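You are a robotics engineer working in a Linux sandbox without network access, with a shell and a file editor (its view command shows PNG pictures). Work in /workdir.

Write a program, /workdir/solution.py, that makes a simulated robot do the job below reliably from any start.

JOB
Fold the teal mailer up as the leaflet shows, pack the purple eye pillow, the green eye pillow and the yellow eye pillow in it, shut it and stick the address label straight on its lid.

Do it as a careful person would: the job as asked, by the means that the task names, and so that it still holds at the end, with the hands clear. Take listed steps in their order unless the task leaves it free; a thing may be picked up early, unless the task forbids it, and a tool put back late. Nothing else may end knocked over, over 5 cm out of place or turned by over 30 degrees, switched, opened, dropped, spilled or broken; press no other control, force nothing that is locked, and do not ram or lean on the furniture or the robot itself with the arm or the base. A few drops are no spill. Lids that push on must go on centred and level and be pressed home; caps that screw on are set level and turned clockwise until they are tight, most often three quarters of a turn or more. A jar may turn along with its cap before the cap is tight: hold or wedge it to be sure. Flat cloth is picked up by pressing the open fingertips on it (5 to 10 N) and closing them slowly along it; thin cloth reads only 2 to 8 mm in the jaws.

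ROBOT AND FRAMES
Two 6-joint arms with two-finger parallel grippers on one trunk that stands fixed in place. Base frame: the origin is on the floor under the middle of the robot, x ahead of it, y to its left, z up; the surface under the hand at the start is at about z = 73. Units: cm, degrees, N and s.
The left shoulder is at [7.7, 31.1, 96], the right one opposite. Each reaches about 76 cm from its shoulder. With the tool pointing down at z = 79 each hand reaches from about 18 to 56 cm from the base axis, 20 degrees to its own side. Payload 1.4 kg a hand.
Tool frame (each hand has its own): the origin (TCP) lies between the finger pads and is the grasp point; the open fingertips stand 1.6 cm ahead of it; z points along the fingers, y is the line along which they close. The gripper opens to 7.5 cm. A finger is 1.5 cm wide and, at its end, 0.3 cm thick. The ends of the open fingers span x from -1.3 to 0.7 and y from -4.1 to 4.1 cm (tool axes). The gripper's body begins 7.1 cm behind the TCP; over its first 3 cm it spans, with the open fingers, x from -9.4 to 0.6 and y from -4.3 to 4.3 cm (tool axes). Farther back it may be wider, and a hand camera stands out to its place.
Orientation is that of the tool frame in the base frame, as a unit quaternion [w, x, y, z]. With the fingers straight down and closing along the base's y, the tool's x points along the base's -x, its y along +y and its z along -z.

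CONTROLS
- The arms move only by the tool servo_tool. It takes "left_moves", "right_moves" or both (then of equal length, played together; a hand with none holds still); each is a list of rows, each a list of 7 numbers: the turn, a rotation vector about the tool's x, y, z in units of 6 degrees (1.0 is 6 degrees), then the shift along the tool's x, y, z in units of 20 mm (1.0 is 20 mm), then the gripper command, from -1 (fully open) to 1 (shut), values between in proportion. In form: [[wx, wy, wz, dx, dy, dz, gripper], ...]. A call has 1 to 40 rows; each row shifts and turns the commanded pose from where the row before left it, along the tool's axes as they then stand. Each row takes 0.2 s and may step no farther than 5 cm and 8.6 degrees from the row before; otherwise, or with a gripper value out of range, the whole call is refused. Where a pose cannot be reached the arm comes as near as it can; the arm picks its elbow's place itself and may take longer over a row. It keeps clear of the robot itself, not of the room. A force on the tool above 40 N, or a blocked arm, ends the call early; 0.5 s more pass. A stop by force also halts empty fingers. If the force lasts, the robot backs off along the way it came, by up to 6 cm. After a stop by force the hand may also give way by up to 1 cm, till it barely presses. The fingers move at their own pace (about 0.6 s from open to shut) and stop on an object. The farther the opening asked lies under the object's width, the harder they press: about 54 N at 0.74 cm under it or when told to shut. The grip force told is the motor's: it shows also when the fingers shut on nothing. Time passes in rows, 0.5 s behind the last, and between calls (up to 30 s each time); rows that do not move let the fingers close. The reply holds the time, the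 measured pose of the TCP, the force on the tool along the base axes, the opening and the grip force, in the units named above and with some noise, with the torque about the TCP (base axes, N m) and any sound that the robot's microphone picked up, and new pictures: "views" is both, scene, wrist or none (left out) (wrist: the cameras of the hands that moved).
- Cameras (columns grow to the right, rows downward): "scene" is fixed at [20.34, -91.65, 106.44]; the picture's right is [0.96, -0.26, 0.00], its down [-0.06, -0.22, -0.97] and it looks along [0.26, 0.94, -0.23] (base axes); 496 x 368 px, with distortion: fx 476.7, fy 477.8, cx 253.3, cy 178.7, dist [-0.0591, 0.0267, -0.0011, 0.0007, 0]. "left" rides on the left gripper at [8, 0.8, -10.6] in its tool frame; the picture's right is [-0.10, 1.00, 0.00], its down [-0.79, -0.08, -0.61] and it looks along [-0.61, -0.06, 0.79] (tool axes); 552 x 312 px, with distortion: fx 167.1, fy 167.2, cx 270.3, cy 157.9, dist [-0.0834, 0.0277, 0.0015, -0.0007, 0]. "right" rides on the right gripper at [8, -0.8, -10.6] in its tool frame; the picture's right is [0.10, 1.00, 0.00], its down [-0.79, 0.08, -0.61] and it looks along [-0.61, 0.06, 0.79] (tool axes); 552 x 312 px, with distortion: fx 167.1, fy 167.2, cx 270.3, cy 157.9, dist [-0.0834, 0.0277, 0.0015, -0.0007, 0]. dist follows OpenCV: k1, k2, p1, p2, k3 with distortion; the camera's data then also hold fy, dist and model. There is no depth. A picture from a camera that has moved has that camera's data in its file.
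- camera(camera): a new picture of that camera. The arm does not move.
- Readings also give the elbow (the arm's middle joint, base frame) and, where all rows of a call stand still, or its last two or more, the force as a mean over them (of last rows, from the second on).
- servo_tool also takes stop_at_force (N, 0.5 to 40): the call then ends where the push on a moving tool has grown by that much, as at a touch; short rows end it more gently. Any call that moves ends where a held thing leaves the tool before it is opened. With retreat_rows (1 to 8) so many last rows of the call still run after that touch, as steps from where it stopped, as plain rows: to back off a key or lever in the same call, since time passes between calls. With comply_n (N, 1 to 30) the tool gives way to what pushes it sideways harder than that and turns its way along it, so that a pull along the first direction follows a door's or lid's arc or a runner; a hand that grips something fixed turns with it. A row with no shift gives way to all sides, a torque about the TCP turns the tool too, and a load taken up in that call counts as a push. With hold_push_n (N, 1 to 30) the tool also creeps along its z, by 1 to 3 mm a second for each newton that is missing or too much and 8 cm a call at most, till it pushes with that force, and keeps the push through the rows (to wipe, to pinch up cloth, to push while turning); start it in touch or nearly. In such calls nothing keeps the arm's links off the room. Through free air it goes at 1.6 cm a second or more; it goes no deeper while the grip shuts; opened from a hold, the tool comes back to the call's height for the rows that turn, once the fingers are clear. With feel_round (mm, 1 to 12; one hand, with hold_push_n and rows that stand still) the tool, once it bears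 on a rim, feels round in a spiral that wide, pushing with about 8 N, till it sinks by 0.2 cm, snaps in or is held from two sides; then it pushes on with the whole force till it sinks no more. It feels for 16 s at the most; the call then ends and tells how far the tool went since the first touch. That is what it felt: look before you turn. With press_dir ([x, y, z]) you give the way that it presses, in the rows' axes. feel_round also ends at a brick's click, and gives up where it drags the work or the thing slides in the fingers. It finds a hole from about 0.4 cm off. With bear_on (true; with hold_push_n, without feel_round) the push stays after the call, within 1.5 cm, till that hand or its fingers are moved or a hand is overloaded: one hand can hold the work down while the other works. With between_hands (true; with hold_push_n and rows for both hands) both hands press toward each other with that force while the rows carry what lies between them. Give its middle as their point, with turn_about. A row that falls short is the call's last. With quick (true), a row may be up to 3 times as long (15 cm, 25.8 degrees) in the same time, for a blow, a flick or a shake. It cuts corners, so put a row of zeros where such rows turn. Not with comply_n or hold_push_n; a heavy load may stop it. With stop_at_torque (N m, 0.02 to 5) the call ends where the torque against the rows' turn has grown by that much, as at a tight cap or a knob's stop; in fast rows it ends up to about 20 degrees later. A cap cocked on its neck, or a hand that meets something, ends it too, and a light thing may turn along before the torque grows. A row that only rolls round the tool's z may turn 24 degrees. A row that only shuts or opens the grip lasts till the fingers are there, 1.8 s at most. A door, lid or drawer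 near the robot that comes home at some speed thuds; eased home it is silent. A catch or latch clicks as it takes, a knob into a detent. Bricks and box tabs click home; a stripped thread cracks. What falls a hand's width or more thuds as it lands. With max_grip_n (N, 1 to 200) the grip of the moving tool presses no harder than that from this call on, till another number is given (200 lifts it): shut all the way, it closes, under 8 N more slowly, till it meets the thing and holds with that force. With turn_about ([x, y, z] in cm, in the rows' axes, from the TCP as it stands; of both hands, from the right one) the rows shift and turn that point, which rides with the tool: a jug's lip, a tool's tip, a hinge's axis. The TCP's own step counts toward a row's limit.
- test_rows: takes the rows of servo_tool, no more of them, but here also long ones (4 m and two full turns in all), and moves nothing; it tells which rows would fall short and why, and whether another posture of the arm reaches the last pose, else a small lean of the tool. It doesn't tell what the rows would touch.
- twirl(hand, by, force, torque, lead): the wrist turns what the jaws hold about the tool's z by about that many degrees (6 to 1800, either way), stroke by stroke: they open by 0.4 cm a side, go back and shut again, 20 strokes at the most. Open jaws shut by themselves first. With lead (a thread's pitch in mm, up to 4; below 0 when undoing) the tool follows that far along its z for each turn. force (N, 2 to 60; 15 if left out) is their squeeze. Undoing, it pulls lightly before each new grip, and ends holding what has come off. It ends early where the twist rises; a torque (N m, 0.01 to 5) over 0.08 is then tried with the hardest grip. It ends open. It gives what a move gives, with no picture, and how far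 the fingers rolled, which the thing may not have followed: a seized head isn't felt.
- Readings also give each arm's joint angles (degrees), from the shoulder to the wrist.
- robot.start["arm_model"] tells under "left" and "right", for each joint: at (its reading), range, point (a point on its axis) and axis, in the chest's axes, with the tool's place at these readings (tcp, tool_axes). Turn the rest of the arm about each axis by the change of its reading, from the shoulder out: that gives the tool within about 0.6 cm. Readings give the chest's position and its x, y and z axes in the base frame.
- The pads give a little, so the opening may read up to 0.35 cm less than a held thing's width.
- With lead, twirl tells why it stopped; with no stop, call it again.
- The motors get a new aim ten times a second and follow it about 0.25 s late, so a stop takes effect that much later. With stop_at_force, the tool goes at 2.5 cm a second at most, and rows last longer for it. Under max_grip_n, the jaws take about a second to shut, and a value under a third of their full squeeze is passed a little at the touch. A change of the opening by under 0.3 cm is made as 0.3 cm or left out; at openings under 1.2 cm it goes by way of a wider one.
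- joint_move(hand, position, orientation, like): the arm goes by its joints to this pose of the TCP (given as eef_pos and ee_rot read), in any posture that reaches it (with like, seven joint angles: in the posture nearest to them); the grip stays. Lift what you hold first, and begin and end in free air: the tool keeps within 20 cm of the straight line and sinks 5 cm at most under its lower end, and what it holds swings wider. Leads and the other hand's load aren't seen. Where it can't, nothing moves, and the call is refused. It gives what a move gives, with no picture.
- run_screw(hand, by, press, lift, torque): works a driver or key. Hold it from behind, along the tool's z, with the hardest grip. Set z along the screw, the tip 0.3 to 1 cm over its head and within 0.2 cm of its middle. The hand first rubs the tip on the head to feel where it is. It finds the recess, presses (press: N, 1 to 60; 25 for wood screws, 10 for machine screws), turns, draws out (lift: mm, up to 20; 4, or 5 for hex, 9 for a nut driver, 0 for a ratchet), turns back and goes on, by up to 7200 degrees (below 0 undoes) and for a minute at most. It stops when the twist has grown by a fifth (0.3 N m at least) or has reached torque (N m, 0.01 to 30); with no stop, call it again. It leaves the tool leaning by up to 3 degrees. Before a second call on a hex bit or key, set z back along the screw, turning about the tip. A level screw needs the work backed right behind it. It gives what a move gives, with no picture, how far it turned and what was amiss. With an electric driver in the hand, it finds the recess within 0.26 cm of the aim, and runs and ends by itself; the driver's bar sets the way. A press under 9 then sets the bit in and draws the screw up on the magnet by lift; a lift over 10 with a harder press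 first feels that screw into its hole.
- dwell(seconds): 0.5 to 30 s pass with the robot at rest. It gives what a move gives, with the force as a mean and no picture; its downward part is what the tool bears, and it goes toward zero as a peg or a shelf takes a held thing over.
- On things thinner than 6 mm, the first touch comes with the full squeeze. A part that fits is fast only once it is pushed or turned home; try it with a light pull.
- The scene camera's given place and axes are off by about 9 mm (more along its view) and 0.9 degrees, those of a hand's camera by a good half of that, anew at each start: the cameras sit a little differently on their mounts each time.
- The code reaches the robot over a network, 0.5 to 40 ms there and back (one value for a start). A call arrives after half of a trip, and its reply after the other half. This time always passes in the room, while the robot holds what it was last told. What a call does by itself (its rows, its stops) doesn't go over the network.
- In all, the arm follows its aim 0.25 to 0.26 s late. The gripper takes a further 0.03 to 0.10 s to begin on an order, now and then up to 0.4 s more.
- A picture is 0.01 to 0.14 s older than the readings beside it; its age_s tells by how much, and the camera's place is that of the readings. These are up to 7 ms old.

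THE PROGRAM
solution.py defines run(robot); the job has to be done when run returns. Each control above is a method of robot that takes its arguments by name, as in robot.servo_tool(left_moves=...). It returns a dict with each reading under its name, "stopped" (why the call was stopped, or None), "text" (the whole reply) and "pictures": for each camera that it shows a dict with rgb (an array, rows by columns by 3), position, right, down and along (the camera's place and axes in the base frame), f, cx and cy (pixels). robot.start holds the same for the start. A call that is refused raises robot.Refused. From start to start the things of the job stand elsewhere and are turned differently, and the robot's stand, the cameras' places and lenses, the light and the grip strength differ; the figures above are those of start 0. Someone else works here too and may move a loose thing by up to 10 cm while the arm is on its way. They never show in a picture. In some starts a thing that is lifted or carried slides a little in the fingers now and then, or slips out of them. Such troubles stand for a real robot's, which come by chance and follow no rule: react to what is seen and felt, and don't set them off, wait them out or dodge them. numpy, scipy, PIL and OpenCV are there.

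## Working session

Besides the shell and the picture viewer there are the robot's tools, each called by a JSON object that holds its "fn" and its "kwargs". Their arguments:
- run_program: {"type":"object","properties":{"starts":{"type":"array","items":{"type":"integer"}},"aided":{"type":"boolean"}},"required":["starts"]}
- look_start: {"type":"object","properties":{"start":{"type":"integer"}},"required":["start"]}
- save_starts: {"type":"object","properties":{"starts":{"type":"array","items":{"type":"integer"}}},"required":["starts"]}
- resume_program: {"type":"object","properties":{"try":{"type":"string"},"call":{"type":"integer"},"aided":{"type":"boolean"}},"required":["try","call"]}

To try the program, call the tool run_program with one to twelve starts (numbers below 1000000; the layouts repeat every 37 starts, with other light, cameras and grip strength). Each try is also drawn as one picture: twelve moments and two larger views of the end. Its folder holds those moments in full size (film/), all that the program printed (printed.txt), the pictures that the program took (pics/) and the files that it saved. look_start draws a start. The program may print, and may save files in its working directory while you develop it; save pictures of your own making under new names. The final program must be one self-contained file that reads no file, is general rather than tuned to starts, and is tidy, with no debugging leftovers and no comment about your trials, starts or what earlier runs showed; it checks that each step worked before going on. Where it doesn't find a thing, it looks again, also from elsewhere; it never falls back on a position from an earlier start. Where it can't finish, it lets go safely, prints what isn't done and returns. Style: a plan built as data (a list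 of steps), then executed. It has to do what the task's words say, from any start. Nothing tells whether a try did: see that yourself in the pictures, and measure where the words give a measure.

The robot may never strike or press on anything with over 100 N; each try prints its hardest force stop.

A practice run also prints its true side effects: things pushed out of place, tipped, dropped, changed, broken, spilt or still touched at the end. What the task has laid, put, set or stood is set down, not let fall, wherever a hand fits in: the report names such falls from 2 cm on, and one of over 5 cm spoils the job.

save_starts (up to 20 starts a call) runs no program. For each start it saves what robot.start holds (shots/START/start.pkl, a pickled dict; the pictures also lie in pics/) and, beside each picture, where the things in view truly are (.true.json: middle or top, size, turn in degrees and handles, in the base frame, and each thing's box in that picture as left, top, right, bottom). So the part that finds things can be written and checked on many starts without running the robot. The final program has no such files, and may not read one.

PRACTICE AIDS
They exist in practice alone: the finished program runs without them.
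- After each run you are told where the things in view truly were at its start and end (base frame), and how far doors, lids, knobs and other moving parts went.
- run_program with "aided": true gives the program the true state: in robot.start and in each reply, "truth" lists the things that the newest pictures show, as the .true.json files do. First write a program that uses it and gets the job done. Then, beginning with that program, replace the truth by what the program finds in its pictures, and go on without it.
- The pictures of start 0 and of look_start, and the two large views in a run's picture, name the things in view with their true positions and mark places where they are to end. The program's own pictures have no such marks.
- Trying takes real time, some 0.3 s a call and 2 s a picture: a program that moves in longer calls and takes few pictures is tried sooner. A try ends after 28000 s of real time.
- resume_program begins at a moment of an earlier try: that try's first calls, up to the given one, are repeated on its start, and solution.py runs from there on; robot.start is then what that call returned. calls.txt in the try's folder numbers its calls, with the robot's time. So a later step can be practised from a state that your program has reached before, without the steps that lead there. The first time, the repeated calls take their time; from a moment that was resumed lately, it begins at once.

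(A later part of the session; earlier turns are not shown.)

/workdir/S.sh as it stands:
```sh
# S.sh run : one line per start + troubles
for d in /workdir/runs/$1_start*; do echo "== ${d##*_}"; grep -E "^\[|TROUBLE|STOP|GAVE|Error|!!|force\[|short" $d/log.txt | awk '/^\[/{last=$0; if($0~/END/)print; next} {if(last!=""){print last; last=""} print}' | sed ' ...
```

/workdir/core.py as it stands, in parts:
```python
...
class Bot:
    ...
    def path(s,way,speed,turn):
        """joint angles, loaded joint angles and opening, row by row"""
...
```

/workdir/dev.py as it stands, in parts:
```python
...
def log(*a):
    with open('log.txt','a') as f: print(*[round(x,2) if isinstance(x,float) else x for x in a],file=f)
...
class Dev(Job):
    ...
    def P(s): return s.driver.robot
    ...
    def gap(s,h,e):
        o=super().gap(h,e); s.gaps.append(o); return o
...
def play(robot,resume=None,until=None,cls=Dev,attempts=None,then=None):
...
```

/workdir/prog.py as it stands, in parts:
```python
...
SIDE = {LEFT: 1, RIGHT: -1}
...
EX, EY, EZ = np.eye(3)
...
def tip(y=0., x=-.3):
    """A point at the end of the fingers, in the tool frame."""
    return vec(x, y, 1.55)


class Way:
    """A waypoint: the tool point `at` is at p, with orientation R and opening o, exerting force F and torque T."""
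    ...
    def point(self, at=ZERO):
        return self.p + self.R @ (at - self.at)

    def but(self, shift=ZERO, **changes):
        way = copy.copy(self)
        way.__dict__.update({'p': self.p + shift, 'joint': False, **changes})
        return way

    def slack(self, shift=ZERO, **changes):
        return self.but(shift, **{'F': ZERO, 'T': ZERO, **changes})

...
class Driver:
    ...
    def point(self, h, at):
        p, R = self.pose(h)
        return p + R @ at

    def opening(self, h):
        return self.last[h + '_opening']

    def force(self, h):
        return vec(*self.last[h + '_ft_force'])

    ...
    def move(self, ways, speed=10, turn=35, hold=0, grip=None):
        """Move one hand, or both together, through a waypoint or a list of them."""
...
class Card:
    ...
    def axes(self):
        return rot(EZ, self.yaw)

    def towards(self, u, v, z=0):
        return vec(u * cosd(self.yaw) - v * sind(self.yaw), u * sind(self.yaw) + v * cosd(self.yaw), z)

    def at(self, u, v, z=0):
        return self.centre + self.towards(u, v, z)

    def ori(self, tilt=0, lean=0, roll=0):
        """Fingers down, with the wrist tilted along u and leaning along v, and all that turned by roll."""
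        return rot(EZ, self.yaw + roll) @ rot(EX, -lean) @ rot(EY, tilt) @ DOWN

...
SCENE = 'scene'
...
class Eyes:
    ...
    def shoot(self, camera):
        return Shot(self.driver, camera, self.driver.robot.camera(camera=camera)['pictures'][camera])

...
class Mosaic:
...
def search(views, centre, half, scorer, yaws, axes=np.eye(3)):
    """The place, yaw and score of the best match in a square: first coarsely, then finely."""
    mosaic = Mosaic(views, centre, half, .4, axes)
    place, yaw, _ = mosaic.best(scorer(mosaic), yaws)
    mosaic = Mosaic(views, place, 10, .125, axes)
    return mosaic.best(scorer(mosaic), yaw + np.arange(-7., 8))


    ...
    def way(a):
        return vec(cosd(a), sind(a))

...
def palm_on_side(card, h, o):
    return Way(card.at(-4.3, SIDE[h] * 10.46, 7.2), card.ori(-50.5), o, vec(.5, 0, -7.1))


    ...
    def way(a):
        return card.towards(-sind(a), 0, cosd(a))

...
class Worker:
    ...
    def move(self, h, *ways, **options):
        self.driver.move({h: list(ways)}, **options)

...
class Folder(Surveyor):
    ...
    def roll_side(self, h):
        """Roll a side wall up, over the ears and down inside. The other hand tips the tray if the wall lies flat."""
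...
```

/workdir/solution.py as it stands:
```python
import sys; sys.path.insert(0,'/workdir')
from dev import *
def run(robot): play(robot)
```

```bash
cd /workdir; W=125 sh S.sh 106 | grep -v "held thing"
```

```text
== start40
[246] t=380 6.7 lock_side right
 !! heard: click, click
[312] t=468 7.4 lock_side left
 STOP row 4 (left hand): the arm was blocked; the commanded pose of 4
 TROUBLE the left side wall does not lock [0.87, 0.87]
[534] t=791 14.0 take_label
 STOP row 5 (right hand): the force on the tool passed its limit of 5
 TROUBLE row 5 (right hand):  40 N
[593] END t=900 1555 s real
== start41
[249] t=404 6.7 lock_side right
 STOP row 2 (left hand): the force on the tool passed its limit a of 4
 !! heard: click, click
[346] t=528 7.4 lock_side left
 !! heard: click, click
[550] END t=853 1450 s real
== start44
[236] t=360 6.4 hold_ears
 STOP row 4 (left hand): the force on the tool passed its limit a of 4
 TROUBLE row 4 (left hand):  40 N
[315] t=468 6.7 lock_side right
 TROUBLE the right side wall does not lock []
[431] t=618 6.7 lock_side right
 TROUBLE the right side wall does not lock []
GAVE UP 1266 s real
== start46
[292] t=449 6.7 lock_side right
 !! heard: click, click
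[331] t=500 7.4 lock_side left
 TROUBLE the left side wall does not lock []
[426] t=614 7.4 lock_side left
 TROUBLE the left side wall does not lock []
[512] t=710 7.4 lock_side left
 !! heard: click, click
[718] END t=1030 1789 s real
== start47
[250] t=392 6.7 lock_side right
 STOP row 3 (left hand): the force on the tool passed its limit a of 5
 !! heard: click, click
[310] t=472 7.4 lock_side left
 STOP row 4 (left hand): the force on the tool passed its limit a of 4
 TROUBLE the left side wall does not lock []
[555] t=837 15.0 lay_label
 !! right hand out of reach, approached as far as the arm can: row 9 (row 9: the arm would meet the robot's body; short by 0.
 TROUBLE a pose is out of reach []
[600] END t=888 1485 s real
== start48
[263] t=414 6.7 lock_side right
 !! heard: click, click
[307] t=474 7.4 lock_side left
 STOP row 4 (left hand): the force on the tool passed its limit a of 4
 !! heard: click, click
[548] END t=845 1396 s real
== start50
[257] t=396 6.7 lock_side right
 TROUBLE the right side wall does not lock []
[354] t=511 6.7 lock_side right
 TROUBLE the right side wall does not lock []
[451] t=627 6.7 lock_side right
 TROUBLE the right side wall does not lock []
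GAVE UP 1259 s real
== start53
[106] t=166 3.1 raise_back
 TROUBLE the back panel stands at -1 degrees []
[131] t=198 3.1 raise_back
 TROUBLE the back panel stands at -1 degrees []
[156] t=229 3.1 raise_back
 TROUBLE the back panel stands at -1 degrees []
GAVE UP 367 s real
== start54
[262] t=413 6.7 lock_side right
 TROUBLE the right side wall does not lock []
[357] t=535 6.3 tap_back
 TROUBLE the left hand cannot reach []
 TROUBLE the left hand cannot reach []
GAVE UP 966 s real
== start57
[116] t=178 3.1 raise_back
 !! right hand out of reach, approached as far as the arm can: row 8 (row 8: the arm would meet the robot's body; short by 1.
 TROUBLE a pose is out of reach []
[134] t=192 3.1 raise_back
 !! right hand out of reach, approached as far as the arm can: row 8 (row 8: the arm would meet the robot's body; short by 1.
 TROUBLE a pose is out of reach []
[152] t=206 3.1 raise_back
 !! right hand out of reach, approached as far as the arm can: row 8 (row 8: the arm would meet the robot's body; short by 1.
 TROUBLE a pose is out of reach []
GAVE UP 311 s real
== start60
[85] t=146 2.0 lay_straight
 STOP row 22 (left hand): the arm was blocked (hand on something of 28
 !! left hand out of reach, approached as far as the arm can: row 21 (row 21: the arm would meet the robot's body; short by 0
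 TROUBLE row 22 (left hand): the arm was blocked (hand on something outside); the commanded pose is now the measured one []
[245] t=371 6.4 hold_ears
 STOP row 4 (left hand): the force on the tool passed its limit a of 4
 TROUBLE row 4 (left hand):  40 N
[314] t=464 6.7 lock_side right
 !! heard: click, click
[353] t=516 7.4 lock_side left
 TROUBLE the left side wall does not lock []
[431] t=600 7.4 lock_side left
 !! heard: click, click
[527] t=730 10.0 pack yellow
[579] t=810 11.3 start_wing left
 TROUBLE the left hand does not hold the wing [0.0]
[606] t=842 11.3 start_wing left
 TROUBLE the left hand does not hold the wing [0.0]
[633] t=870 11.3 start_wing left
 TROUBLE the left hand does not hold the wing [0.0]
GAVE UP 1434 s real
== start63
[263] t=416 6.7 lock_side right
 STOP row 8 (right hand): the force on the tool passed its limit of 8
 TROUBLE row 8 (right hand):  40 N
[342] t=517 6.7 lock_side right
 !! heard: click, click
[405] t=600 7.4 lock_side left
 STOP row 4 (left hand): the arm was blocked; the commanded pose of 4
 TROUBLE the left side wall does not lock [0.87, 0.87]
[597] t=897 12.1 lower_lid
[663] END t=1016 1701 s real
```

```bash
cd /workdir; cat > K.sh <<'E'
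# K.sh run start... : the lock_side parts of the logs, short
r=$1; shift
for s in "$@"; do echo "== $s"; awk '/^\[/{on=($0~/lock_side/)} /RECOVER/{on=1} on' runs/${r}_start$s/log.txt | grep -v "held thing\|^ *gaps" | sed 's/  */ /g; s/\[ /[/g; s/-0\. /0 /g; s/ 0\. / 0 /g; s/\[0\. /[0 /g; s/-0\.\]/0]/g; s/ 0\.\]/ 0]/g; s/\. / /g; s/\.\]/]/g; s/ err \[[^]]*\] rot \[[^]]*\]//; s/ off \[.*//; s/stopped in //; s/the force on the tool passed its limit//; s/; the commanded pose//; s/ [0-9]*\/[0-9]* \[/ [/; s/ err \[[^]]*\]//; s/\(note#[0-9]* [a-z]*\) \[[^]]*\]/\1/; s/\(note#[0-9]* [a-z]*\) None/\1/' | awk '/^ (left|right) o /{printf "%s",$0; next} {printf "\n%s",$0}' | cut -c1-${W:-170}; done
E
sh K.sh 106 40 46 50
```

```text
== 40

[246] t=380 6.7 lock_side right
 look#84 r [41 -1.5 -7.2] front=87 back=92 Lfe=90 Lbe=90(94) Lw=12 
 note#86 rolled 0 Ro=90 Rt=59 Ri=83 right o 3.23 F [-2 -2 3]
 latch [0.84, 0.84] [0 0 -25]
 note#88 latched 0 Ro=90 Rt=70 Ri=110 right o 0.87 F [-2 -2 25]
 look#90 r [41.4 -1.4 -6.8] front=86 back=91 Lfe=90 Lbe=90(94) Lw=12 Ri=70(57) 
 note#92 rolled 0 Ro=88 Rt=43 Ri=108 right o 3.12 F [-1 -1 3]
 !! heard: click, click
 latch [0.84, 0.84] [0 0 -25]
 note#94 latched 0 Ro=90 Rt=84 Ri=96 right o 0.87 F [-2 -2 25]
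[312] t=468 7.4 lock_side left
 look#98 l [41.3 -5.8 -7.8] front=86 back=89 Ri=98(90) 
 note#100 rolled 0 Lt=99 Li=35 Ro=90 Rt=83 Ri=98 left o 3.19 F [-1 1 5]
 latch [1.48, 1.22] [0 0 -14]
 note#102 latched 0 Lt=70 Li=105 Ro=90 Rt=83 Ri=98 left o 1.14 F [-10 5 23]
 look#104 l [41.8 -6.8 -11.2] front=86 back=89 Li=60(55) Ri=98(90) 
 look#106 l [41.8 -6.8 -11.2] front=86 back=89 Li=60(56) Ri=98(90) 
 note#108 rolled 0 back=89 Lt=70 Li=80 Ro=90 Rt=83 Ri=98 left o 3.23 F [-1 -2 7]
 latch [0.0, 0.0] [0 0 0]
 note#110 latched 0 back=89 Lt=67 Ro=90 Rt=83 Ri=98 left o 0.0 F [0 -2 -1]
 look#112 l [41.5 -6.3 -9.2] front=86(90) back=89 Li=60(54) Ri=98(90) 
 note#114 rolled 0 front=87 Lt=73 Li=83 Ro=90 Rt=83 Ri=98 left o 3.0 F [-1 0 2]
 STOP row 4 (left hand): the arm was blocked of 4
 TROUBLE the left side wall does not lock [0.87, 0.87]
 note#116 trouble 0 front=87 back=89 Lt=69 Li=109 Ro=90 Rt=83 Ri=98
 RECOVER
 look#119 lr [41.6 -6.4 -8.9] Li=109(47) Ri=98(89) 
 done already
 RECOVER
 look#169 lr [45.6 1 13 ] front=86 lid=91 tuck=89 Lfe=87(48) Lo=41 Li=64(56) Ri=100(91) 
== 46

[292] t=449 6.7 lock_side right
 look#103 r [40.4 0 -2.1] front=86 back=89 Lfe=89 Lbe=89(94) Lw=11 
 note#105 rolled 0 Ro=90 Rt=99 Ri=41 right o 3.36 F [-1 -1 5]
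 !! heard: click, click
 latch [1.56, 0.86] [0 0 -20]
 note#107 latched 0 Ro=90 Rt=91 Ri=89 right o 0.89 F [1 0 19]
[331] t=500 7.4 lock_side left
 look#111 l [40.6 0.1 -0.9] front=86 back=88 
 note#113 rolled 0 Lt=99 Li=46 Ro=90 Rt=91 Ri=90 left o 3.07 F [-2 2 6]
 latch [1.54, 0.86] [0 0 -20]
 note#115 latched 0 back=88 Lt=69 Li=110 Ro=90 Rt=91 Ri=90 left o 0.94 F [-4 4 25]
 look#117 l [40.7 0 -0.5] front=86 back=86 Li=64(60) 
 note#119 rolled 0 front=86 Lt=70 Li=83 Ro=90 Rt=91 Ri=89 left o 3.17 F [0 1 2]
 latch [0.86, 0.86] [0 0 -25]
 note#121 latched 0 back=87 Lt=69 Li=110 Ro=90 Rt=91 Ri=89 left o 0.96 F [-2 4 29]
 look#123 l [40.7 0 -0.3] front=86 back=87 Li=65(60) 
 note#125 rolled 0 front=86 Lt=69 Li=83 Ro=90 Rt=92 Ri=89 left o 3.24 F [-1 1 0]
 latch [0.86, 0.86] [0 0 -25]
 note#127 latched 0 back=87 Lt=69 Li=110 Ro=90 Rt=92 Ri=89 left o 0.96 F [-3 4 26]
 TROUBLE the left side wall does not lock []
 note#129 trouble 0 back=87 Lo=52 Lt=52 Li=65 Ro=90 Rt=92 Ri=89
 RECOVER
 look#132 lr [40.6 -0.2 -0.4] Lfe=88(91) Lbe=87 Lo=52 Li=65 Lw=-2 Rfe=90(80) 
[426] t=614 7.4 lock_side left
 look#137 l [40.6 -0.1 0 ] front=86 back=87 Li=65 Rfe=90(80) Rbe=90(82) 
 note#139 rolled 0 Lt=70 Li=79 Ro=90 Rt=91 Ri=90 left o 3.24 F [-1 0 5]
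 latch [0.0, 0.0] [0 0 0]
 note#141 latched 0 Lt=64 Ro=90 Rt=91 Ri=90 left o 0.0 F [-1 -3 0]
 look#143 l [40.4 0.3 0.7] front=87 back=87 Li=66 Rfe=90(80) Rbe=90(82) 
 note#145 rolled 0 front=87 Lt=69 Li=83 Ro=90 Rt=91 Ri=90 left o 3.24 F [-2 1 2]
 latch [0.86, 0.86] [0 0 -20]
 note#147 latched 0 Lt=69 Li=109 Ro=90 Rt=91 Ri=90 left o 0.98 F [-4 4 25]
 look#149 l [40.7 0.1 -0.3] front=87 back=87 Li=65 Rfe=90(80) Rbe=90(82) 
 note#151 rolled 0 front=87 Lt=69 Li=83 Ro=90 Rt=91 Ri=89 left o 3.24 F [-2 1 2]
 latch [0.86, 0.86] [0 0 -20]
 note#153 latched 0 Lt=69 Li=110 Ro=90 Rt=91 Ri=89 left o 0.94 F [-3 4 25]
 TROUBLE the left side wall does not lock []
 note#155 trouble 0 back=87 Lo=52 Lt=51 Li=65 Ro=90 Rt=92 Ri=89
 RECOVER
 look#158 lr [40.6 -0.3 0.2] Lfe=88 Lbe=87 Lo=52 Li=65(59) Rfe=90(79) 
[512] t=710 7.4 lock_side left
 look#163 l [40.5 -0.3 0.8] front=87 back=87 Li=65(59) Rfe=90(79) Rbe=90(82) 
 note#165 rolled 0 front=89 Lt=66 Li=86 Ro=90 Rt=91 Ri=89 left o 3.24 F [0 0 0]
 !! heard: click, click
 latch [0.89, 0.89] [0 0 -20]
 note#167 latched 0 Ro=90 Rt=91 Ri=89 left o 0.91 F [-1 2 20]
== 50

[257] t=396 6.7 lock_side right
 look#90 r [39.3 0.5 1.1] front=87(83) back=92 Lfe=88 Lbe=88 Lw=12 
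 note#92 rolled 0 Ro=26 Rt=114 Ri=10 right o 3.2 F [-1 -6 6]
 latch [0.0, 0.0] [0 0 0]
 note#94 latched 0 Ro=23 Rt=112 Ri=13 right o 0.0 F [2 -1 2]
 look#96 r [40.5 3 6.4] front=86 back=92 lid=4 Lfe=89 Lbe=90 Lw=12 
 look#98 r [40.5 3 6.2] front=86 back=92 Lfe=89 Lbe=90 Lw=12 Ri=10(46) 
 note#100 rolled 0 Ro=72 Rt=99 Ri=4 right o 3.29 F [-10 -7 21]
 latch [0.0, 0.0] [0 0 0]
 note#102 latched 0 Ro=72 Rt=94 Ri=11 right o 0.0 F [-1 0 5]
 look#104 r [40.7 2.8 7.4] front=86 back=92 Lfe=89 Lbe=90 Lw=12 Ri=8(40) 
 note#106 rolled 0 Ro=85 Rt=8 Ri=122 right o 3.35 F [-6 -5 14]
 latch [3.01, 3.01] [0 0 0]
 note#108 latched 0 Ro=87 Rt=-6 Ri=137 Rw=4 right o 3.01 F [-5 -4 8]
 TROUBLE the right side wall does not lock []
 note#110 trouble 0 front=86 back=92 Rfe=87 Rt=28 Ri=78
 RECOVER
 look#113 lr [40.8 0.4 -2.9] Lfe=83 Rfe=86 Rbe=86(90) Ro=46 Ri=78(71) 
[354] t=511 6.7 lock_side right
 look#124 r [40.5 0.7 -3 ] front=87(90) back=92 Lfe=88 Lbe=89 Lw=13 Ri=75(70) 
 note#126 rolled 0 Rfe=94 Ro=41 Rt=45 Ri=78 right o 3.2 F [-1 -4 10]
 latch [0.0, 0.0] [0 0 0]
 note#128 latched 0 Ro=39 Rt=40 Ri=84 right o 0.0 F [0 0 7]
 look#130 r [40.7 1.3 0.1] front=87 back=92 Lfe=88 Lbe=89(92) Lw=13 Ri=72(68)
 look#132 r [40.7 1.4 0.2] front=87(83) back=92 Lfe=88 Lbe=89(94) Lw=13 Ri=72 
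 note#134 rolled 0 Ro=12 Rt=41 Ri=105 right o 3.22 F [-2 0 1]
 latch [0.22, 0.22] [0 0 0]
 note#136 latched 0 Ro=20 Rt=36 Ri=91 right o 0.22 F [1 0 0]
 look#138 r [40.8 1.2 -0.6] front=87(82) back=92 Lfe=89 Lbe=89(94) Lw=13 Ri=75(70) 
 note#140 rolled 0 Ro=14 Rt=46 Ri=111 right o 3.28 F [-1 0 1]
 latch [0.22, 0.22] [0 0 0]
 note#142 latched 0 Ro=21 Rt=35 Ri=90 right o 0.22 F [0 0 0]
 TROUBLE the right side wall does not lock []
 note#144 trouble 0 front=87 back=92 Lw=13 Rfe=87 Ri=76
 RECOVER
 look#147 lr [41.3 0.1 -3.3] Lfe=81 Rfe=87(91) Rbe=86 Ro=26 Ri=76(71) 
[451] t=627 6.7 lock_side right
 look#158 r [40.8 0.6 -2.1] front=85 back=91 Lfe=88 Lbe=88 Lw=14 Ro=11 Ri=75 
 note#160 rolled 0 Ro=17 Rt=48 Ri=112 right o 3.19 F [-1 -1 1]
 latch [0.22, 0.22] [0 0 0]
 note#162 latched 0 Rbe=87 Ro=14 Rt=40 Ri=100 right o 0.22 F [0 3 -1]
 look#164 r [41.1 0.6 -0.2] front=85 back=91 Lfe=88 Lbe=88(95) Lw=14 Ri=75(63) 
 note#166 rolled 0 Ro=14 Rt=42 Ri=103 right o 3.19 F [-3 -1 1]
 latch [0.22, 0.22] [0 0 0]
 note#168 latched 0 Rfe=87 Ro=19 Rt=33 Ri=88 right o 0.22 F [1 1 0]
 look#170 r [41.3 0.4 -2.2] front=85 back=91 Lfe=88 Lbe=88(95) Lw=14 Ri=76(67) 
 note#172 rolled 0 Ro=15 Rt=42 Ri=103 right o 3.22 F [1 1 0]
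 latch [0.22, 0.22] [0 0 0]
 note#174 latched 0 Rfe=87 Ro=20 Rt=34 Ri=88 right o 0.22 F [1 1 0]
 TROUBLE the right side wall does not lock []
 note#176 trouble 0 front=85 back=91 Lw=14 Rfe=87 Ri=76
GAVE UP 1259 s real
```

```bash
cd /workdir; cat > lk.py <<'E'
import re,glob,sys
for d in sorted(glob.glob(f'runs/{sys.argv[1]}_start*')):
    h=None; out=[]; cur=''
    for l in open(d+'/log.txt'):
        m=re.match(r'\[(\d+)\].*lock_side (\w)',l)
        if m: h=m[2].upper(); cur+=f'\n   {h}@{m[1]}:'
        if h and ('rolled' in l or 'latched' in l):
            a={k:v for k,v in re.findall(r'(\w+)=(-?\d+)',l)}; s='/'.join(a.get(h+k,'90') for k in 'oti')
            cur+=(' | #'+re.search(r'#(\d+)',l)[1]+' '+s) if 'rolled' in l else ' > '+s
        if 'latch [' in l: cur+=' '+re.search(r'\[(.*?)\]',l)[1].split(',')[0]+'@'+l.split()[-1].strip('-.]')
        if h and 'click' in l: cur+=' CLICK'
        if h and 'STOP' in l and 'held' not in l: cur+=' STOP'+('b' if 'blocked' in l else 'f')+l.split('(')[1][0]
    print(d[-7:],cur)
E
python3 lk.py 106; grep -n "class Card" -A45 src/3*; grep -n "def crease" -A8 src/3*
```

```text
start40 
   R@246: | #86 90/59/83 0.84@25 > 90/70/110 | #92 88/43/108 CLICK 0.84@25 > 90/84/96
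   L@312: | #100 90/99/35 1.48@14 > 90/70/105 | #108 90/70/80 0.0@0 > 90/67/90 | #114 90/73/83 STOPbl STOPfr
start41 
   R@249: | #91 90/99/38 1.63@25 > 90/69/110 | #97 90/-6/124 0.89@30 > 90/70/110 | #105 88/52/101 STOPfl CLICK
   L@346: | #111 90/100/38 CLICK 1.63@25 > 90/90/90
start44 
   R@315: | #118 90/72/68 0.87@25 > 90/69/109 | #124 88/57/94 0.84@25 > 90/69/110 | #130 88/56/96 0.84@20 > 90/69/110
   R@431: | #150 75/42/76 0.0@0 > 75/40/80 | #158 83/-5/128 3.72@0 > 86/-4/132 | #166 88/-3/137 3.34@0 > 89/90/141
start46 
   R@292: | #105 90/99/41 CLICK 1.56@20 > 90/91/89
   L@331: | #113 90/99/46 1.54@20 > 90/69/110 | #119 90/70/83 0.86@25 > 90/69/110 | #125 90/69/83 0.86@25 > 90/69/110
   L@426: | #139 90/70/79 0.0@0 > 90/64/90 | #145 90/69/83 0.86@20 > 90/69/109 | #151 90/69/83 0.86@20 > 90/69/110
   L@512: | #165 90/66/86 CLICK 0.89@20 > 90/90/90
start47 
   R@250: | #91 90/99/42 STOPfl | #95 90/70/108 CLICK 1.58@25 > 90/91/90
   L@310: | #103 90/99/38 1.54@30 > 90/69/109 | #109 90/68/84 STOPfl | #113 90/72/90 0.87@25 > 90/69/109
start48 
   R@263: | #97 90/99/37 CLICK 1.48@30 > 90/92/89
   L@307: | #105 90/100/39 STOPfl | #109 90/64/86 CLICK 1.53@25 > 90/90/90
start50 
   R@257: | #92 26/114/10 0.0@0 > 23/112/13 | #100 72/99/4 0.0@0 > 72/94/11 | #106 85/8/122 3.01@0 > 87/-6/137
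   R@354: | #126 41/45/78 0.0@0 > 39/40/84 | #134 12/41/105 0.22@0 > 20/36/91 | #140 14/46/111 0.22@0 > 21/35/90
   R@451: | #160 17/48/112 0.22@0 > 14/40/100 | #166 14/42/103 0.22@0 > 19/33/88 | #172 15/42/103 0.22@0 > 20/34/88
start53 
start54 
   R@262: | #95 90/99/46 1.61@25 > 90/69/110 | #101 88/71/85 0.85@25 > 90/69/110 | #107 88/70/84 0.85@20 > 90/71/109
start57 
start60 
   R@314: | #117 90/99/41 CLICK 1.4@20 > 90/91/90
   L@353: | #125 90/15/8 0.0@0 > 90/17/8 | #133 90/21/4 0.0@0 > 90/22/11 | #139 90/24/90 0.0@0 > 90/25/10
   L@431: | #153 90/24/90 0.0@0 > 90/25/10 | #161 90/100/36 CLICK 1.64@25 > 90/94/87
start63 
   R@263: | #95 90/99/44 1.62@20 > 90/69/110 STOPfr
   R@342: | #121 90/60/89 0.84@20 > 90/70/110 | #127 90/63/88 CLICK 0.87@25 > 90/91/90
   L@405: | #135 90/47/90 0.09@0 > 90/31/90 | #143 90/99/42 1.68@0 > 90/79/90 | #149 90/70/84 STOPbl
70:class Card:
71-    """The mailer's place on the table and the angle of each crease."""
72-
73-    def __init__(self, x, y, yaw):
74-        self.centre, self.yaw = vec(x, y, TABLE), yaw
75-        self.angle = dict.fromkeys(PANELS, 0.)
76-
77-    def copy(self, place=None, angles=()):
78-        card = Card(*(place if place is not None else self.place()))
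79-        card.angle = {**self.angle, **dict(angles)}
80-        return card
81-
82-    def place(self):
83-        return vec(*self.centre[:2], self.yaw)
84-
85-    def axes(self):
86-        return rot(EZ, self.yaw)
87-
88-    def towards(self, u, v, z=0):
89-        return vec(u * cosd(self.yaw) - v * sind(self.yaw), u * sind(self.yaw) + v * cosd(self.yaw), z)
90-
91-    def at(self, u, v, z=0):
92-        return self.centre + self.towards(u, v, z)
93-
94-    def ori(self, tilt=0, lean=0, roll=0):
95-        """Fingers down, with the wrist tilted along u and leaning along v, and all that turned by roll."""
96-        return rot(EZ, self.yaw + roll) @ rot(EX, -lean) @ rot(EY, tilt) @ DOWN
97-
98-    def frames(self, angles=()):
99-        """For each panel the rotation and shift that take the flat card's coordinates to the base frame."""
100-        angle, frames = {**self.angle, **dict(angles)}, {'base': (self.axes(), self.centre + .15 * EZ)}
101-        for name, (parent, point, away, _) in list(PANELS.items())[1:]:
102-            (R, t), turn, point = frames[parent], rot((away[1], -away[0], 0), angle[name]), vec(*point, 0)
103-            frames[name] = R @ turn, t + R @ (point - turn @ point)
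104-        return frames
105-
106-    def on(self, name, u, v, w=0, angles=()):
107-        R, t = self.frames(angles)[name]
108-        return t + R @ vec(u, v, w)
109-
110-    def corners(self):
111-        R, t = (np.array(a) for a in zip(*self.frames().values()))
112-        return t[:, None] + CORNERS @ flip(R)
113-
114-    def cloud(self):
115-        return np.vstack([t + GRIDS[name] @ R.T for name, (R, t) in self.frames().items()])
65:def crease(angle, length, rest=0):
66-    """The moment, in N cm, that holds a crease of this length at this angle."""
67-    return length / 42 * np.clip(angle - rest, 0, .33 * angle + 10.7)
68-
69-
70-class Card:
71-    """The mailer's place on the table and the angle of each crease."""
72-
73-    def __init__(self, x, y, yaw):
```

```bash
cd /workdir; for s in 40 41 46 47 48 54 60 63; do echo "== $s"; grep -A1 "latched" runs/106_start$s/log.txt | grep -v "^--" | paste - - | sed 's/  */ /g; s/\[ /[/g' | awk '{t=""; for(i=1;i<=NF;i++) if($i~/^[LR][ti]=/) t=t" "$i; n=index($0,"\t"); print $1,t,substr($0,n+1)}' | grep -v "o 0.0\|o 0.22" | cut -c1-140; done
```

```text
== 40
note#88  Rt=70 Ri=110  right err [-0.4 -0. -0.2] rot [-0.7 -0. 1.1] o 0.87 F [-2. -2. 25.]
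note#94  Rt=84 Ri=96  right err [-0.6 -0.1 -0.3] rot [-1.4 0.5 0.4] o 0.87 F [-2. -2. 25.]
note#102  Lt=70 Li=105 Rt=83 Ri=98  left err [-0. -0.8 1.5] rot [-0.6 -3. -0.8] o 1.14 F [-10. 5. 23.]
== 41
note#93  Rt=69 Ri=110  right err [-0.6 0.1 -0.4] rot [0.2 0.9 1.4] o 0.96 F [-2. -2. 25.]
note#99  Rt=70 Ri=110  right err [-0.8 0. -0.8] rot [-0.4 0.9 1.7] o 0.89 F [-1. 0. 26.]
note#113  Rt=84 Ri=96  left err [-0.5 -0.1 -0.7] rot [0.4 1.1 -1.5] o 0.89 F [2. -2. 21.]
== 46
note#107  Rt=91 Ri=89  right err [-0.5 0.1 -0.6] rot [-0.5 1.1 1.4] o 0.89 F [1. -0. 19.]
note#115  Lt=69 Li=110 Rt=91 Ri=90  left err [-0.1 0.1 0.1] rot [0.5 -0.6 -0.8] o 0.94 F [-4. 4. 25.]
note#121  Lt=69 Li=110 Rt=91 Ri=89  left err [-0.5 0.2 -0.3] rot [1. 0.5 -0.8] o 0.96 F [-2. 4. 29.]
note#127  Lt=69 Li=110 Rt=92 Ri=89  left err [-0.3 0.1 -0.2] rot [0.5 0.1 -1.1] o 0.96 F [-3. 4. 26.]
note#147  Lt=69 Li=109 Rt=91 Ri=90  left err [-0.3 0.1 0.1] rot [0.2 0. -1. ] o 0.98 F [-4. 4. 25.]
note#153  Lt=69 Li=110 Rt=91 Ri=89  left err [-0.4 -0. 0.1] rot [0.9 0.4 -1.1] o 0.94 F [-3. 4. 25.]
note#167  Rt=91 Ri=89  left err [-0.3 0.1 -0.1] rot [0.7 -0.2 -1. ] o 0.91 F [-1. 2. 20.]
== 47
note#97  Rt=91 Ri=90  right err [-0.5 -0.3 -0.6] rot [-1.2 0.9 0.6] o 0.89 F [0. -1. 24.]
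note#105  Lt=69 Li=109 Rt=90 Ri=90  left err [-0.5 0.1 -0.7] rot [0.8 0.3 -0.9] o 0.99 F [-0. 1. 27.]
note#115  Lt=69 Li=109 Rt=90 Ri=90  left err [-0.5 0.1 -0.4] rot [0.9 0.3 -0.7] o 0.99 F [-0. 2. 26.]
== 48
note#99  Rt=92 Ri=89  right err [-0.7 -0.2 -1. ] rot [-1.6 1.8 1.6] o 0.9 F [-0. 0. 26.]
note#111  Rt=91 Ri=90  left err [-0.8 0. -0.9] rot [0.7 1.9 -1.4] o 0.9 F [1. -1. 20.]
== 54
note#97  Rt=69 Ri=110  right err [-0.6 -0.3 -0.4] rot [-2. 0.6 0.9] o 0.97 F [-4. -4. 29.]
note#103  Rt=69 Ri=110  right err [-0.4 -0.5 -0.3] rot [-2.2 0.1 0.1] o 0.95 F [-3. -3. 28.]
note#109  Rt=71 Ri=109  right err [-0.6 -0.1 -0. ] rot [-2.1 0.8 0.7] o 0.9 F [-6. -3. 27.]
== 60
note#119  Rt=91 Ri=90  right err [-0.3 -0.3 -0.2] rot [-1.2 0.6 0.8] o 0.88 F [1. -1. 20.]
note#163  Lt=94 Li=87 Rt=91 Ri=89  left err [-0.7 0.4 -0.5] rot [2.5 0.5 -0.6] o 0.88 F [-3. 3. 26.]
== 63
note#97  Rt=69 Ri=110  right err [-0.2 -0.2 0.2] rot [-0.7 -1.1 0.7] o 0.93 F [-4. -6. 27.]
note#123  Rt=70 Ri=110  right err [-0.4 -0.4 0.1] rot [-1.2 -0.2 0. ] o 0.87 F [-6. -4. 26.]
note#129  Rt=91 Ri=90  right err [-0.7 -0.4 -0.3] rot [-1.6 0.7 0.1] o 0.87 F [-4. -4. 28.]
note#145  Lt=79 Rt=92 Ri=89  left err [-0.3 -0.3 -0.6] rot [-1.6 1. 0.1] o 1.57 F [-1. 2. -1.]
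```

```bash
cd /workdir; cat > X.py <<'E'
import sys; sys.path.insert(0,'/workdir')
from dev import *
def st(job,h,tag):
    job.P.truth={}; job.eyes.shoot(SCENE); T=job.P.truth
    if f'{h} inner wall' not in T or f'{h} wall top' not in T: job.eyes.shoot(h)
    a=[T.get(f'{h} {n}',{}).get('now') for n in('outer wall','wall top','inner wall')]; w=job.way[h]
    log('   ',tag,*a,'o',job.driver.opening(h),'g',job.driver.last[h+'_grip_force'],'F',(job.driver.force(h)@job.card.axes()).round(),'e',(job.driver.point(h,w.at)-w.p)@job.card.axes(),'clk',job.driver.clicks)
def exp(job,h):
    s=job
    def closing(o, z): return Way(s.card.at(1.9, SIDE[h] * 11, z), s.card.ori(-44), o, tip(SIDE[h] * o / 2))
    s.roll_side(h); st(s,h,'rolled')
    s.move(h, closing(2.6, 3.2), closing(1.7, 3.5), closing(0, 3.8).but(s.card.towards(0, -.5 * SIDE[h])),hold=4, grip=35, speed=2); st(s,h,'closed')
    if 1.1 < s.gap(h, .9) < 2.3: s.move(h, s.way[h].but(.7 * EZ), hold=4, grip=200); st(s,h,'unjam')
    palm=palm_on_side(s.card,h,1.4)
    for F,g in ((10,7),(14,7),(18,7),(14,12),(20,12),(10,5),(25,20)):
        c=s.driver.clicks
        s.move(h, s.way[h].slack(o=1.4), hold=1); st(s,h,f'-- {F} {g} open')
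        s.move(h, palm, speed=4); s.move(h, palm.but(F=-F*EZ), hold=2); st(s,h,'load')
        s.move(h, s.way[h].but(o=0), hold=6, grip=g); st(s,h,'shut')
        s.move(h, s.way[h].but(F=-24*EZ), hold=2); st(s,h,'more')
        if s.driver.clicks>c:
            s.move(h,s.way[h].slack(),hold=2,grip=200); s.move(h,s.way[h].but(1.2*EZ),hold=3); st(s,h,'pulled')
def run(robot):
    play(robot,resume=RES,then=lambda job:exp(job,HAND))
E
(cat X.py; echo "RES,HAND=('106_start54',262),RIGHT") > solution.py
```

```text
(no output)
```

{"fn": "resume_program", "kwargs": {"try": "106_start54", "call": 262, "aided": true}}

```text
start 54: the program ran to its end; ended at 491 s after 79 calls; force stops 0; side effects: order box is still touched; order box left front ear is still touched; order box left back ear is still touched; order box right side is still touched; order box right inner is still touched; order box left side is still touched; picture: runs/107_start54/film.png
truly, at the start (base frame, cm): teal mailer middle [29.9, -15.7, 73.1], turned -89.0 degrees; eye pillow middle [23.2, 19.6, 73.9], turned 179.0 degrees; teal mailer inside top [30.3, -15.7, 73.3], turned -89.0 degrees; eye pillow middle [34.4, 22.9, 73.9], turned -10.0 degrees; eye pillow middle [46.2, 10.9, 73.9], turned -34.0 degrees; address label middle [42.8, -38.1, 80.5], turned -121.0 degrees; teal mailer left inner wall middle [29.7, 5.5, 73.1], turned to 0.0 degrees (shut 90.0, open 0.0); teal mailer left wall top middle [29.7, 2.0, 73.1], turned to 0.0 degrees (shut 90.0, open 0.0); teal mailer left outer wall middle [29.8, -1.6, 73.1], turned to 0.0 degrees (shut 90.0, open 0.0); teal mailer left back ear middle [39.5, -2.1, 73.1], turned to 0.0 degrees (shut 90.0, open 0.0);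 teal mailer left front ear middle [20.0, -2.3, 73.1], turned to -0.0 degrees (shut 90.0, open 0.0); teal mailer front wall middle [20.0, -15.8, 73.1], turned to 0.0 degrees (shut 90.0, open 0.0); teal mailer back wall middle [39.8, -15.6, 73.1], turned to -0.0 degrees (shut 90.0, open 0.0); teal mailer left lid wing middle [49.6, -3.3, 73.1], turned to 0.0 degrees (shut 90.0, open 0.0); teal mailer right outer wall middle [30.1, -29.8, 73.1], turned to 0.0 degrees (shut 90.0, open 0.0); teal mailer right front ear middle [20.3, -29.3, 73.1], turned to -0.0 degrees (shut 90.0, open 0.0)
truly, at the end (base frame, cm): teal mailer middle [42.8, 0.9, 73.1], turned -104.0 degrees; eye pillow middle [52.0, 30.9, 73.9], turned 178.0 degrees; teal mailer inside top [43.1, 0.8, 73.3], turned -104.0 degrees; eye pillow middle [34.7, 33.1, 73.9], turned -180.0 degrees; eye pillow middle [43.4, 32.0, 73.9], turned -180.0 degrees; address label middle [42.8, -38.1, 80.5], turned -121.0 degrees; teal mailer right inner wall middle [40.3, -9.0, 76.4], turned to 88.3 degrees (shut 90.0, open 0.0); teal mailer right outer wall middle [40.1, -9.6, 76.4], turned to 90.4 degrees (shut 90.0, open 0.0); teal mailer right back ear middle [43.7, -10.2, 76.2], turned to 89.9 degrees (shut 90.0, open 0.0); teal mailer right wall top middle [40.2, -9.2, 79.6], turned to 92.1 degrees (shut 90.0, open 0.0); teal mailer left outer wall middle [46.2, 14.6, 73.2], turned to 0.3 degrees (shut 90.0, open 0.0); teal mailer left front ear middle [41.6, 12.1, 76.4], turned to 88.2 degrees (shut 90.0, open 0.0); teal mailer left back ear middle [48.8, 10.3, 76.2], turned to 88.4 degrees (shut 90.0, open 0.0); teal mailer right front ear middle [36.5, -8.4, 76.4], turned to 90.0 degrees (shut 90.0, open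 0.0); teal mailer left wall top middle [47.0, 18.0, 73.2], turned to -0.0 degrees (shut 90.0, open 0.0); teal mailer left inner wall middle [47.9, 21.5, 73.2], turned to -0.0 degrees (shut 90.0, open 0.0)
truly, parts that move: teal mailer left inner wall turns from 90 (shut) to 0 (open) degrees: 0 at the start, -0.3 to 0 on the way, -0 at the end; teal mailer left wall top turns from 90 (shut) to 0 (open) degrees: 0 at the start, -0.2 to 1 on the way, -0 at the end; teal mailer left outer wall turns from 90 (shut) to 0 (open) degrees: 0 at the start, 0 to 6.4 on the way, 0.3 at the end; teal mailer left back ear turns from 90 (shut) to 0 (open) degrees: 0 at the start, -29.7 to 158.5 on the way, 88.4 at the end; teal mailer left front ear turns from 90 (shut) to 0 (open) degrees: -0 at the start, -0 to 167.5 on the way, 88.2 at the end; teal mailer front wall turns from 90 (shut) to 0 (open) degrees: 0 at the start, 0 to 87.3 on the way, 87.1 at the end; teal mailer back wall turns from 90 (shut) to 0 (open) degrees: -0 at the start, -0.1 to 149.7 on the way, 91.1 at the end; teal mailer left lid wing turns from 90 (shut) to 0 (open) degrees: 0 at the start, 0 to 36.7 on the way, 11.3 at the end
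```

```bash
cd /workdir; sed 's/  */ /g; s/\[ /[/g; s/\. / /g; s/\.\]/]/g' runs/107*/log.txt | cut -c1-120
```

```text
 look#0 r 187/33 [42.2 0.4 -14.9] err [-0.2 0.2 0.7] front=87 back=91 Lfe=88 Lbe=88(92) Lw=11(18) 
 rolled 90.4 99.0 42.8 o 3.02 g 1.3 F [-1 -1 4] e [0.3 0.1 0.6] clk 0
 closed 90.3 77.1 91.4 o 1.53 g 30.9 F [-1 -1 -0] e [0.2 0.4 0 ] clk 0
 unjam 90.0 70.4 109.7 o 0.85 g 54.5 F [0 1 -2] e [-0 0 -0.6] clk 0
 -- 10 7 open 89.9 69.3 109.3 o 1.36 g 0.3 F [-0 0 -2] e [-0.2 -0.1 -0.6] clk 0
 load 89.9 69.4 109.2 o 1.36 g 0.2 F [-1 -0 12] e [-0.2 -0 0 ] clk 0
 shut 90.4 68.7 109.9 o 1.04 g 6.2 F [-0 -2 12] e [-0.2 0 0 ] clk 0
 more 90.4 68.8 109.9 o 1.04 g 5.9 F [1 -2 25] e [-0.5 -0.2 -0.3] clk 0
 -- 14 7 open 89.9 69.4 109.3 o 1.43 g 0.0 F [-0 -1 2] e [-0.1 0.3 0.2] clk 0
 load 89.9 69.4 109.2 o 1.43 g 0.1 F [0 -1 14] e [-0.2 0.1 -0 ] clk 0
 !! heard: click, click
 shut 89.7 80.4 100.0 o 0.94 g 8.1 F [-1 -0 13] e [-0.1 -0.1 -0.2] clk 2
 more 89.7 83.8 96.5 o 0.94 g 8.4 F [-0 -0 22] e [-0.3 -0.3 -0.4] clk 2
 pulled 89.7 84.3 96.1 o 0.85 g 55.1 F [1 2 -4] e [-0.2 -0.1 -0.7] clk 2
 -- 18 7 open 89.6 83.6 95.7 o 1.36 g 0.2 F [0 1 -0] e [-0.3 -0 -0.2] clk 2
 load 89.6 90.4 90.0 o 1.36 g 0.1 F [-1 -2 18] e [-0.4 -0.1 -0.3] clk 2
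 shut 90.4 90.5 89.9 o 0.91 g 21.1 F [1 -1 19] e [-0.4 -0.2 -0.3] clk 2
 more 90.4 90.5 89.9 o 0.91 g 20.8 F [0 -1 24] e [-0.6 -0.5 -0.5] clk 2
 -- 14 12 open 89.6 90.6 88.7 o 1.41 g 0.0 F [-1 -0 2] e [-0.2 0 -0.1] clk 2
 load 89.6 90.6 88.7 o 1.4 g 0.0 F [0 2 12] e [-0.4 -0.1 -0.3] clk 2
 shut 90.1 91.2 89.2 o 0.92 g 10.9 F [0 -0 15] e [-0.4 -0.1 -0.3] clk 2
 more 90.1 91.2 89.2 o 0.92 g 11.1 F [-1 -0 22] e [-0.5 -0.4 -0.4] clk 2
 -- 20 12 open 89.6 90.9 88.5 o 1.43 g 0.3 F [-0 -1 1] e [-0.2 -0 -0.1] clk 2
 load 89.6 90.9 88.5 o 1.41 g 0.1 F [0 1 19] e [-0.4 -0.2 -0.4] clk 2
 shut 90.4 91.6 88.9 o 0.92 g 14.5 F [-0 -0 21] e [-0.4 -0.3 -0.4] clk 2
 more 90.3 91.6 88.9 o 0.92 g 13.9 F [0 0 24] e [-0.5 -0.5 -0.5] clk 2
 -- 10 5 open 89.6 91.2 88.1 o 1.41 g 0.0 F [-1 2 3] e [-0.3 0.1 -0.1] clk 2
 load 89.6 91.2 88.1 o 1.41 g 0.0 F [-0 0 10] e [-0.3 -0.1 -0.2] clk 2
 shut 90.0 91.9 88.6 o 0.94 g 6.5 F [-0 -1 10] e [-0.3 -0.2 -0.2] clk 2
 more 90.0 91.9 88.6 o 0.94 g 6.4 F [1 -1 24] e [-0.5 -0.3 -0.4] clk 2
 -- 25 20 open 89.6 91.6 87.7 o 1.46 g 0.0 F [-2 0 3] e [-0.2 0 -0.1] clk 2
 load 89.6 91.6 87.7 o 1.44 g 0.2 F [0 -1 24] e [-0.5 -0.4 -0.5] clk 2
 shut 90.4 92.1 88.3 o 0.9 g 32.5 F [-1 -2 25] e [-0.6 -0.4 -0.5] clk 2
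 more 90.4 92.1 88.3 o 0.9 g 32.9 F [1 -2 23] e [-0.5 -0.5 -0.5] clk 2
```

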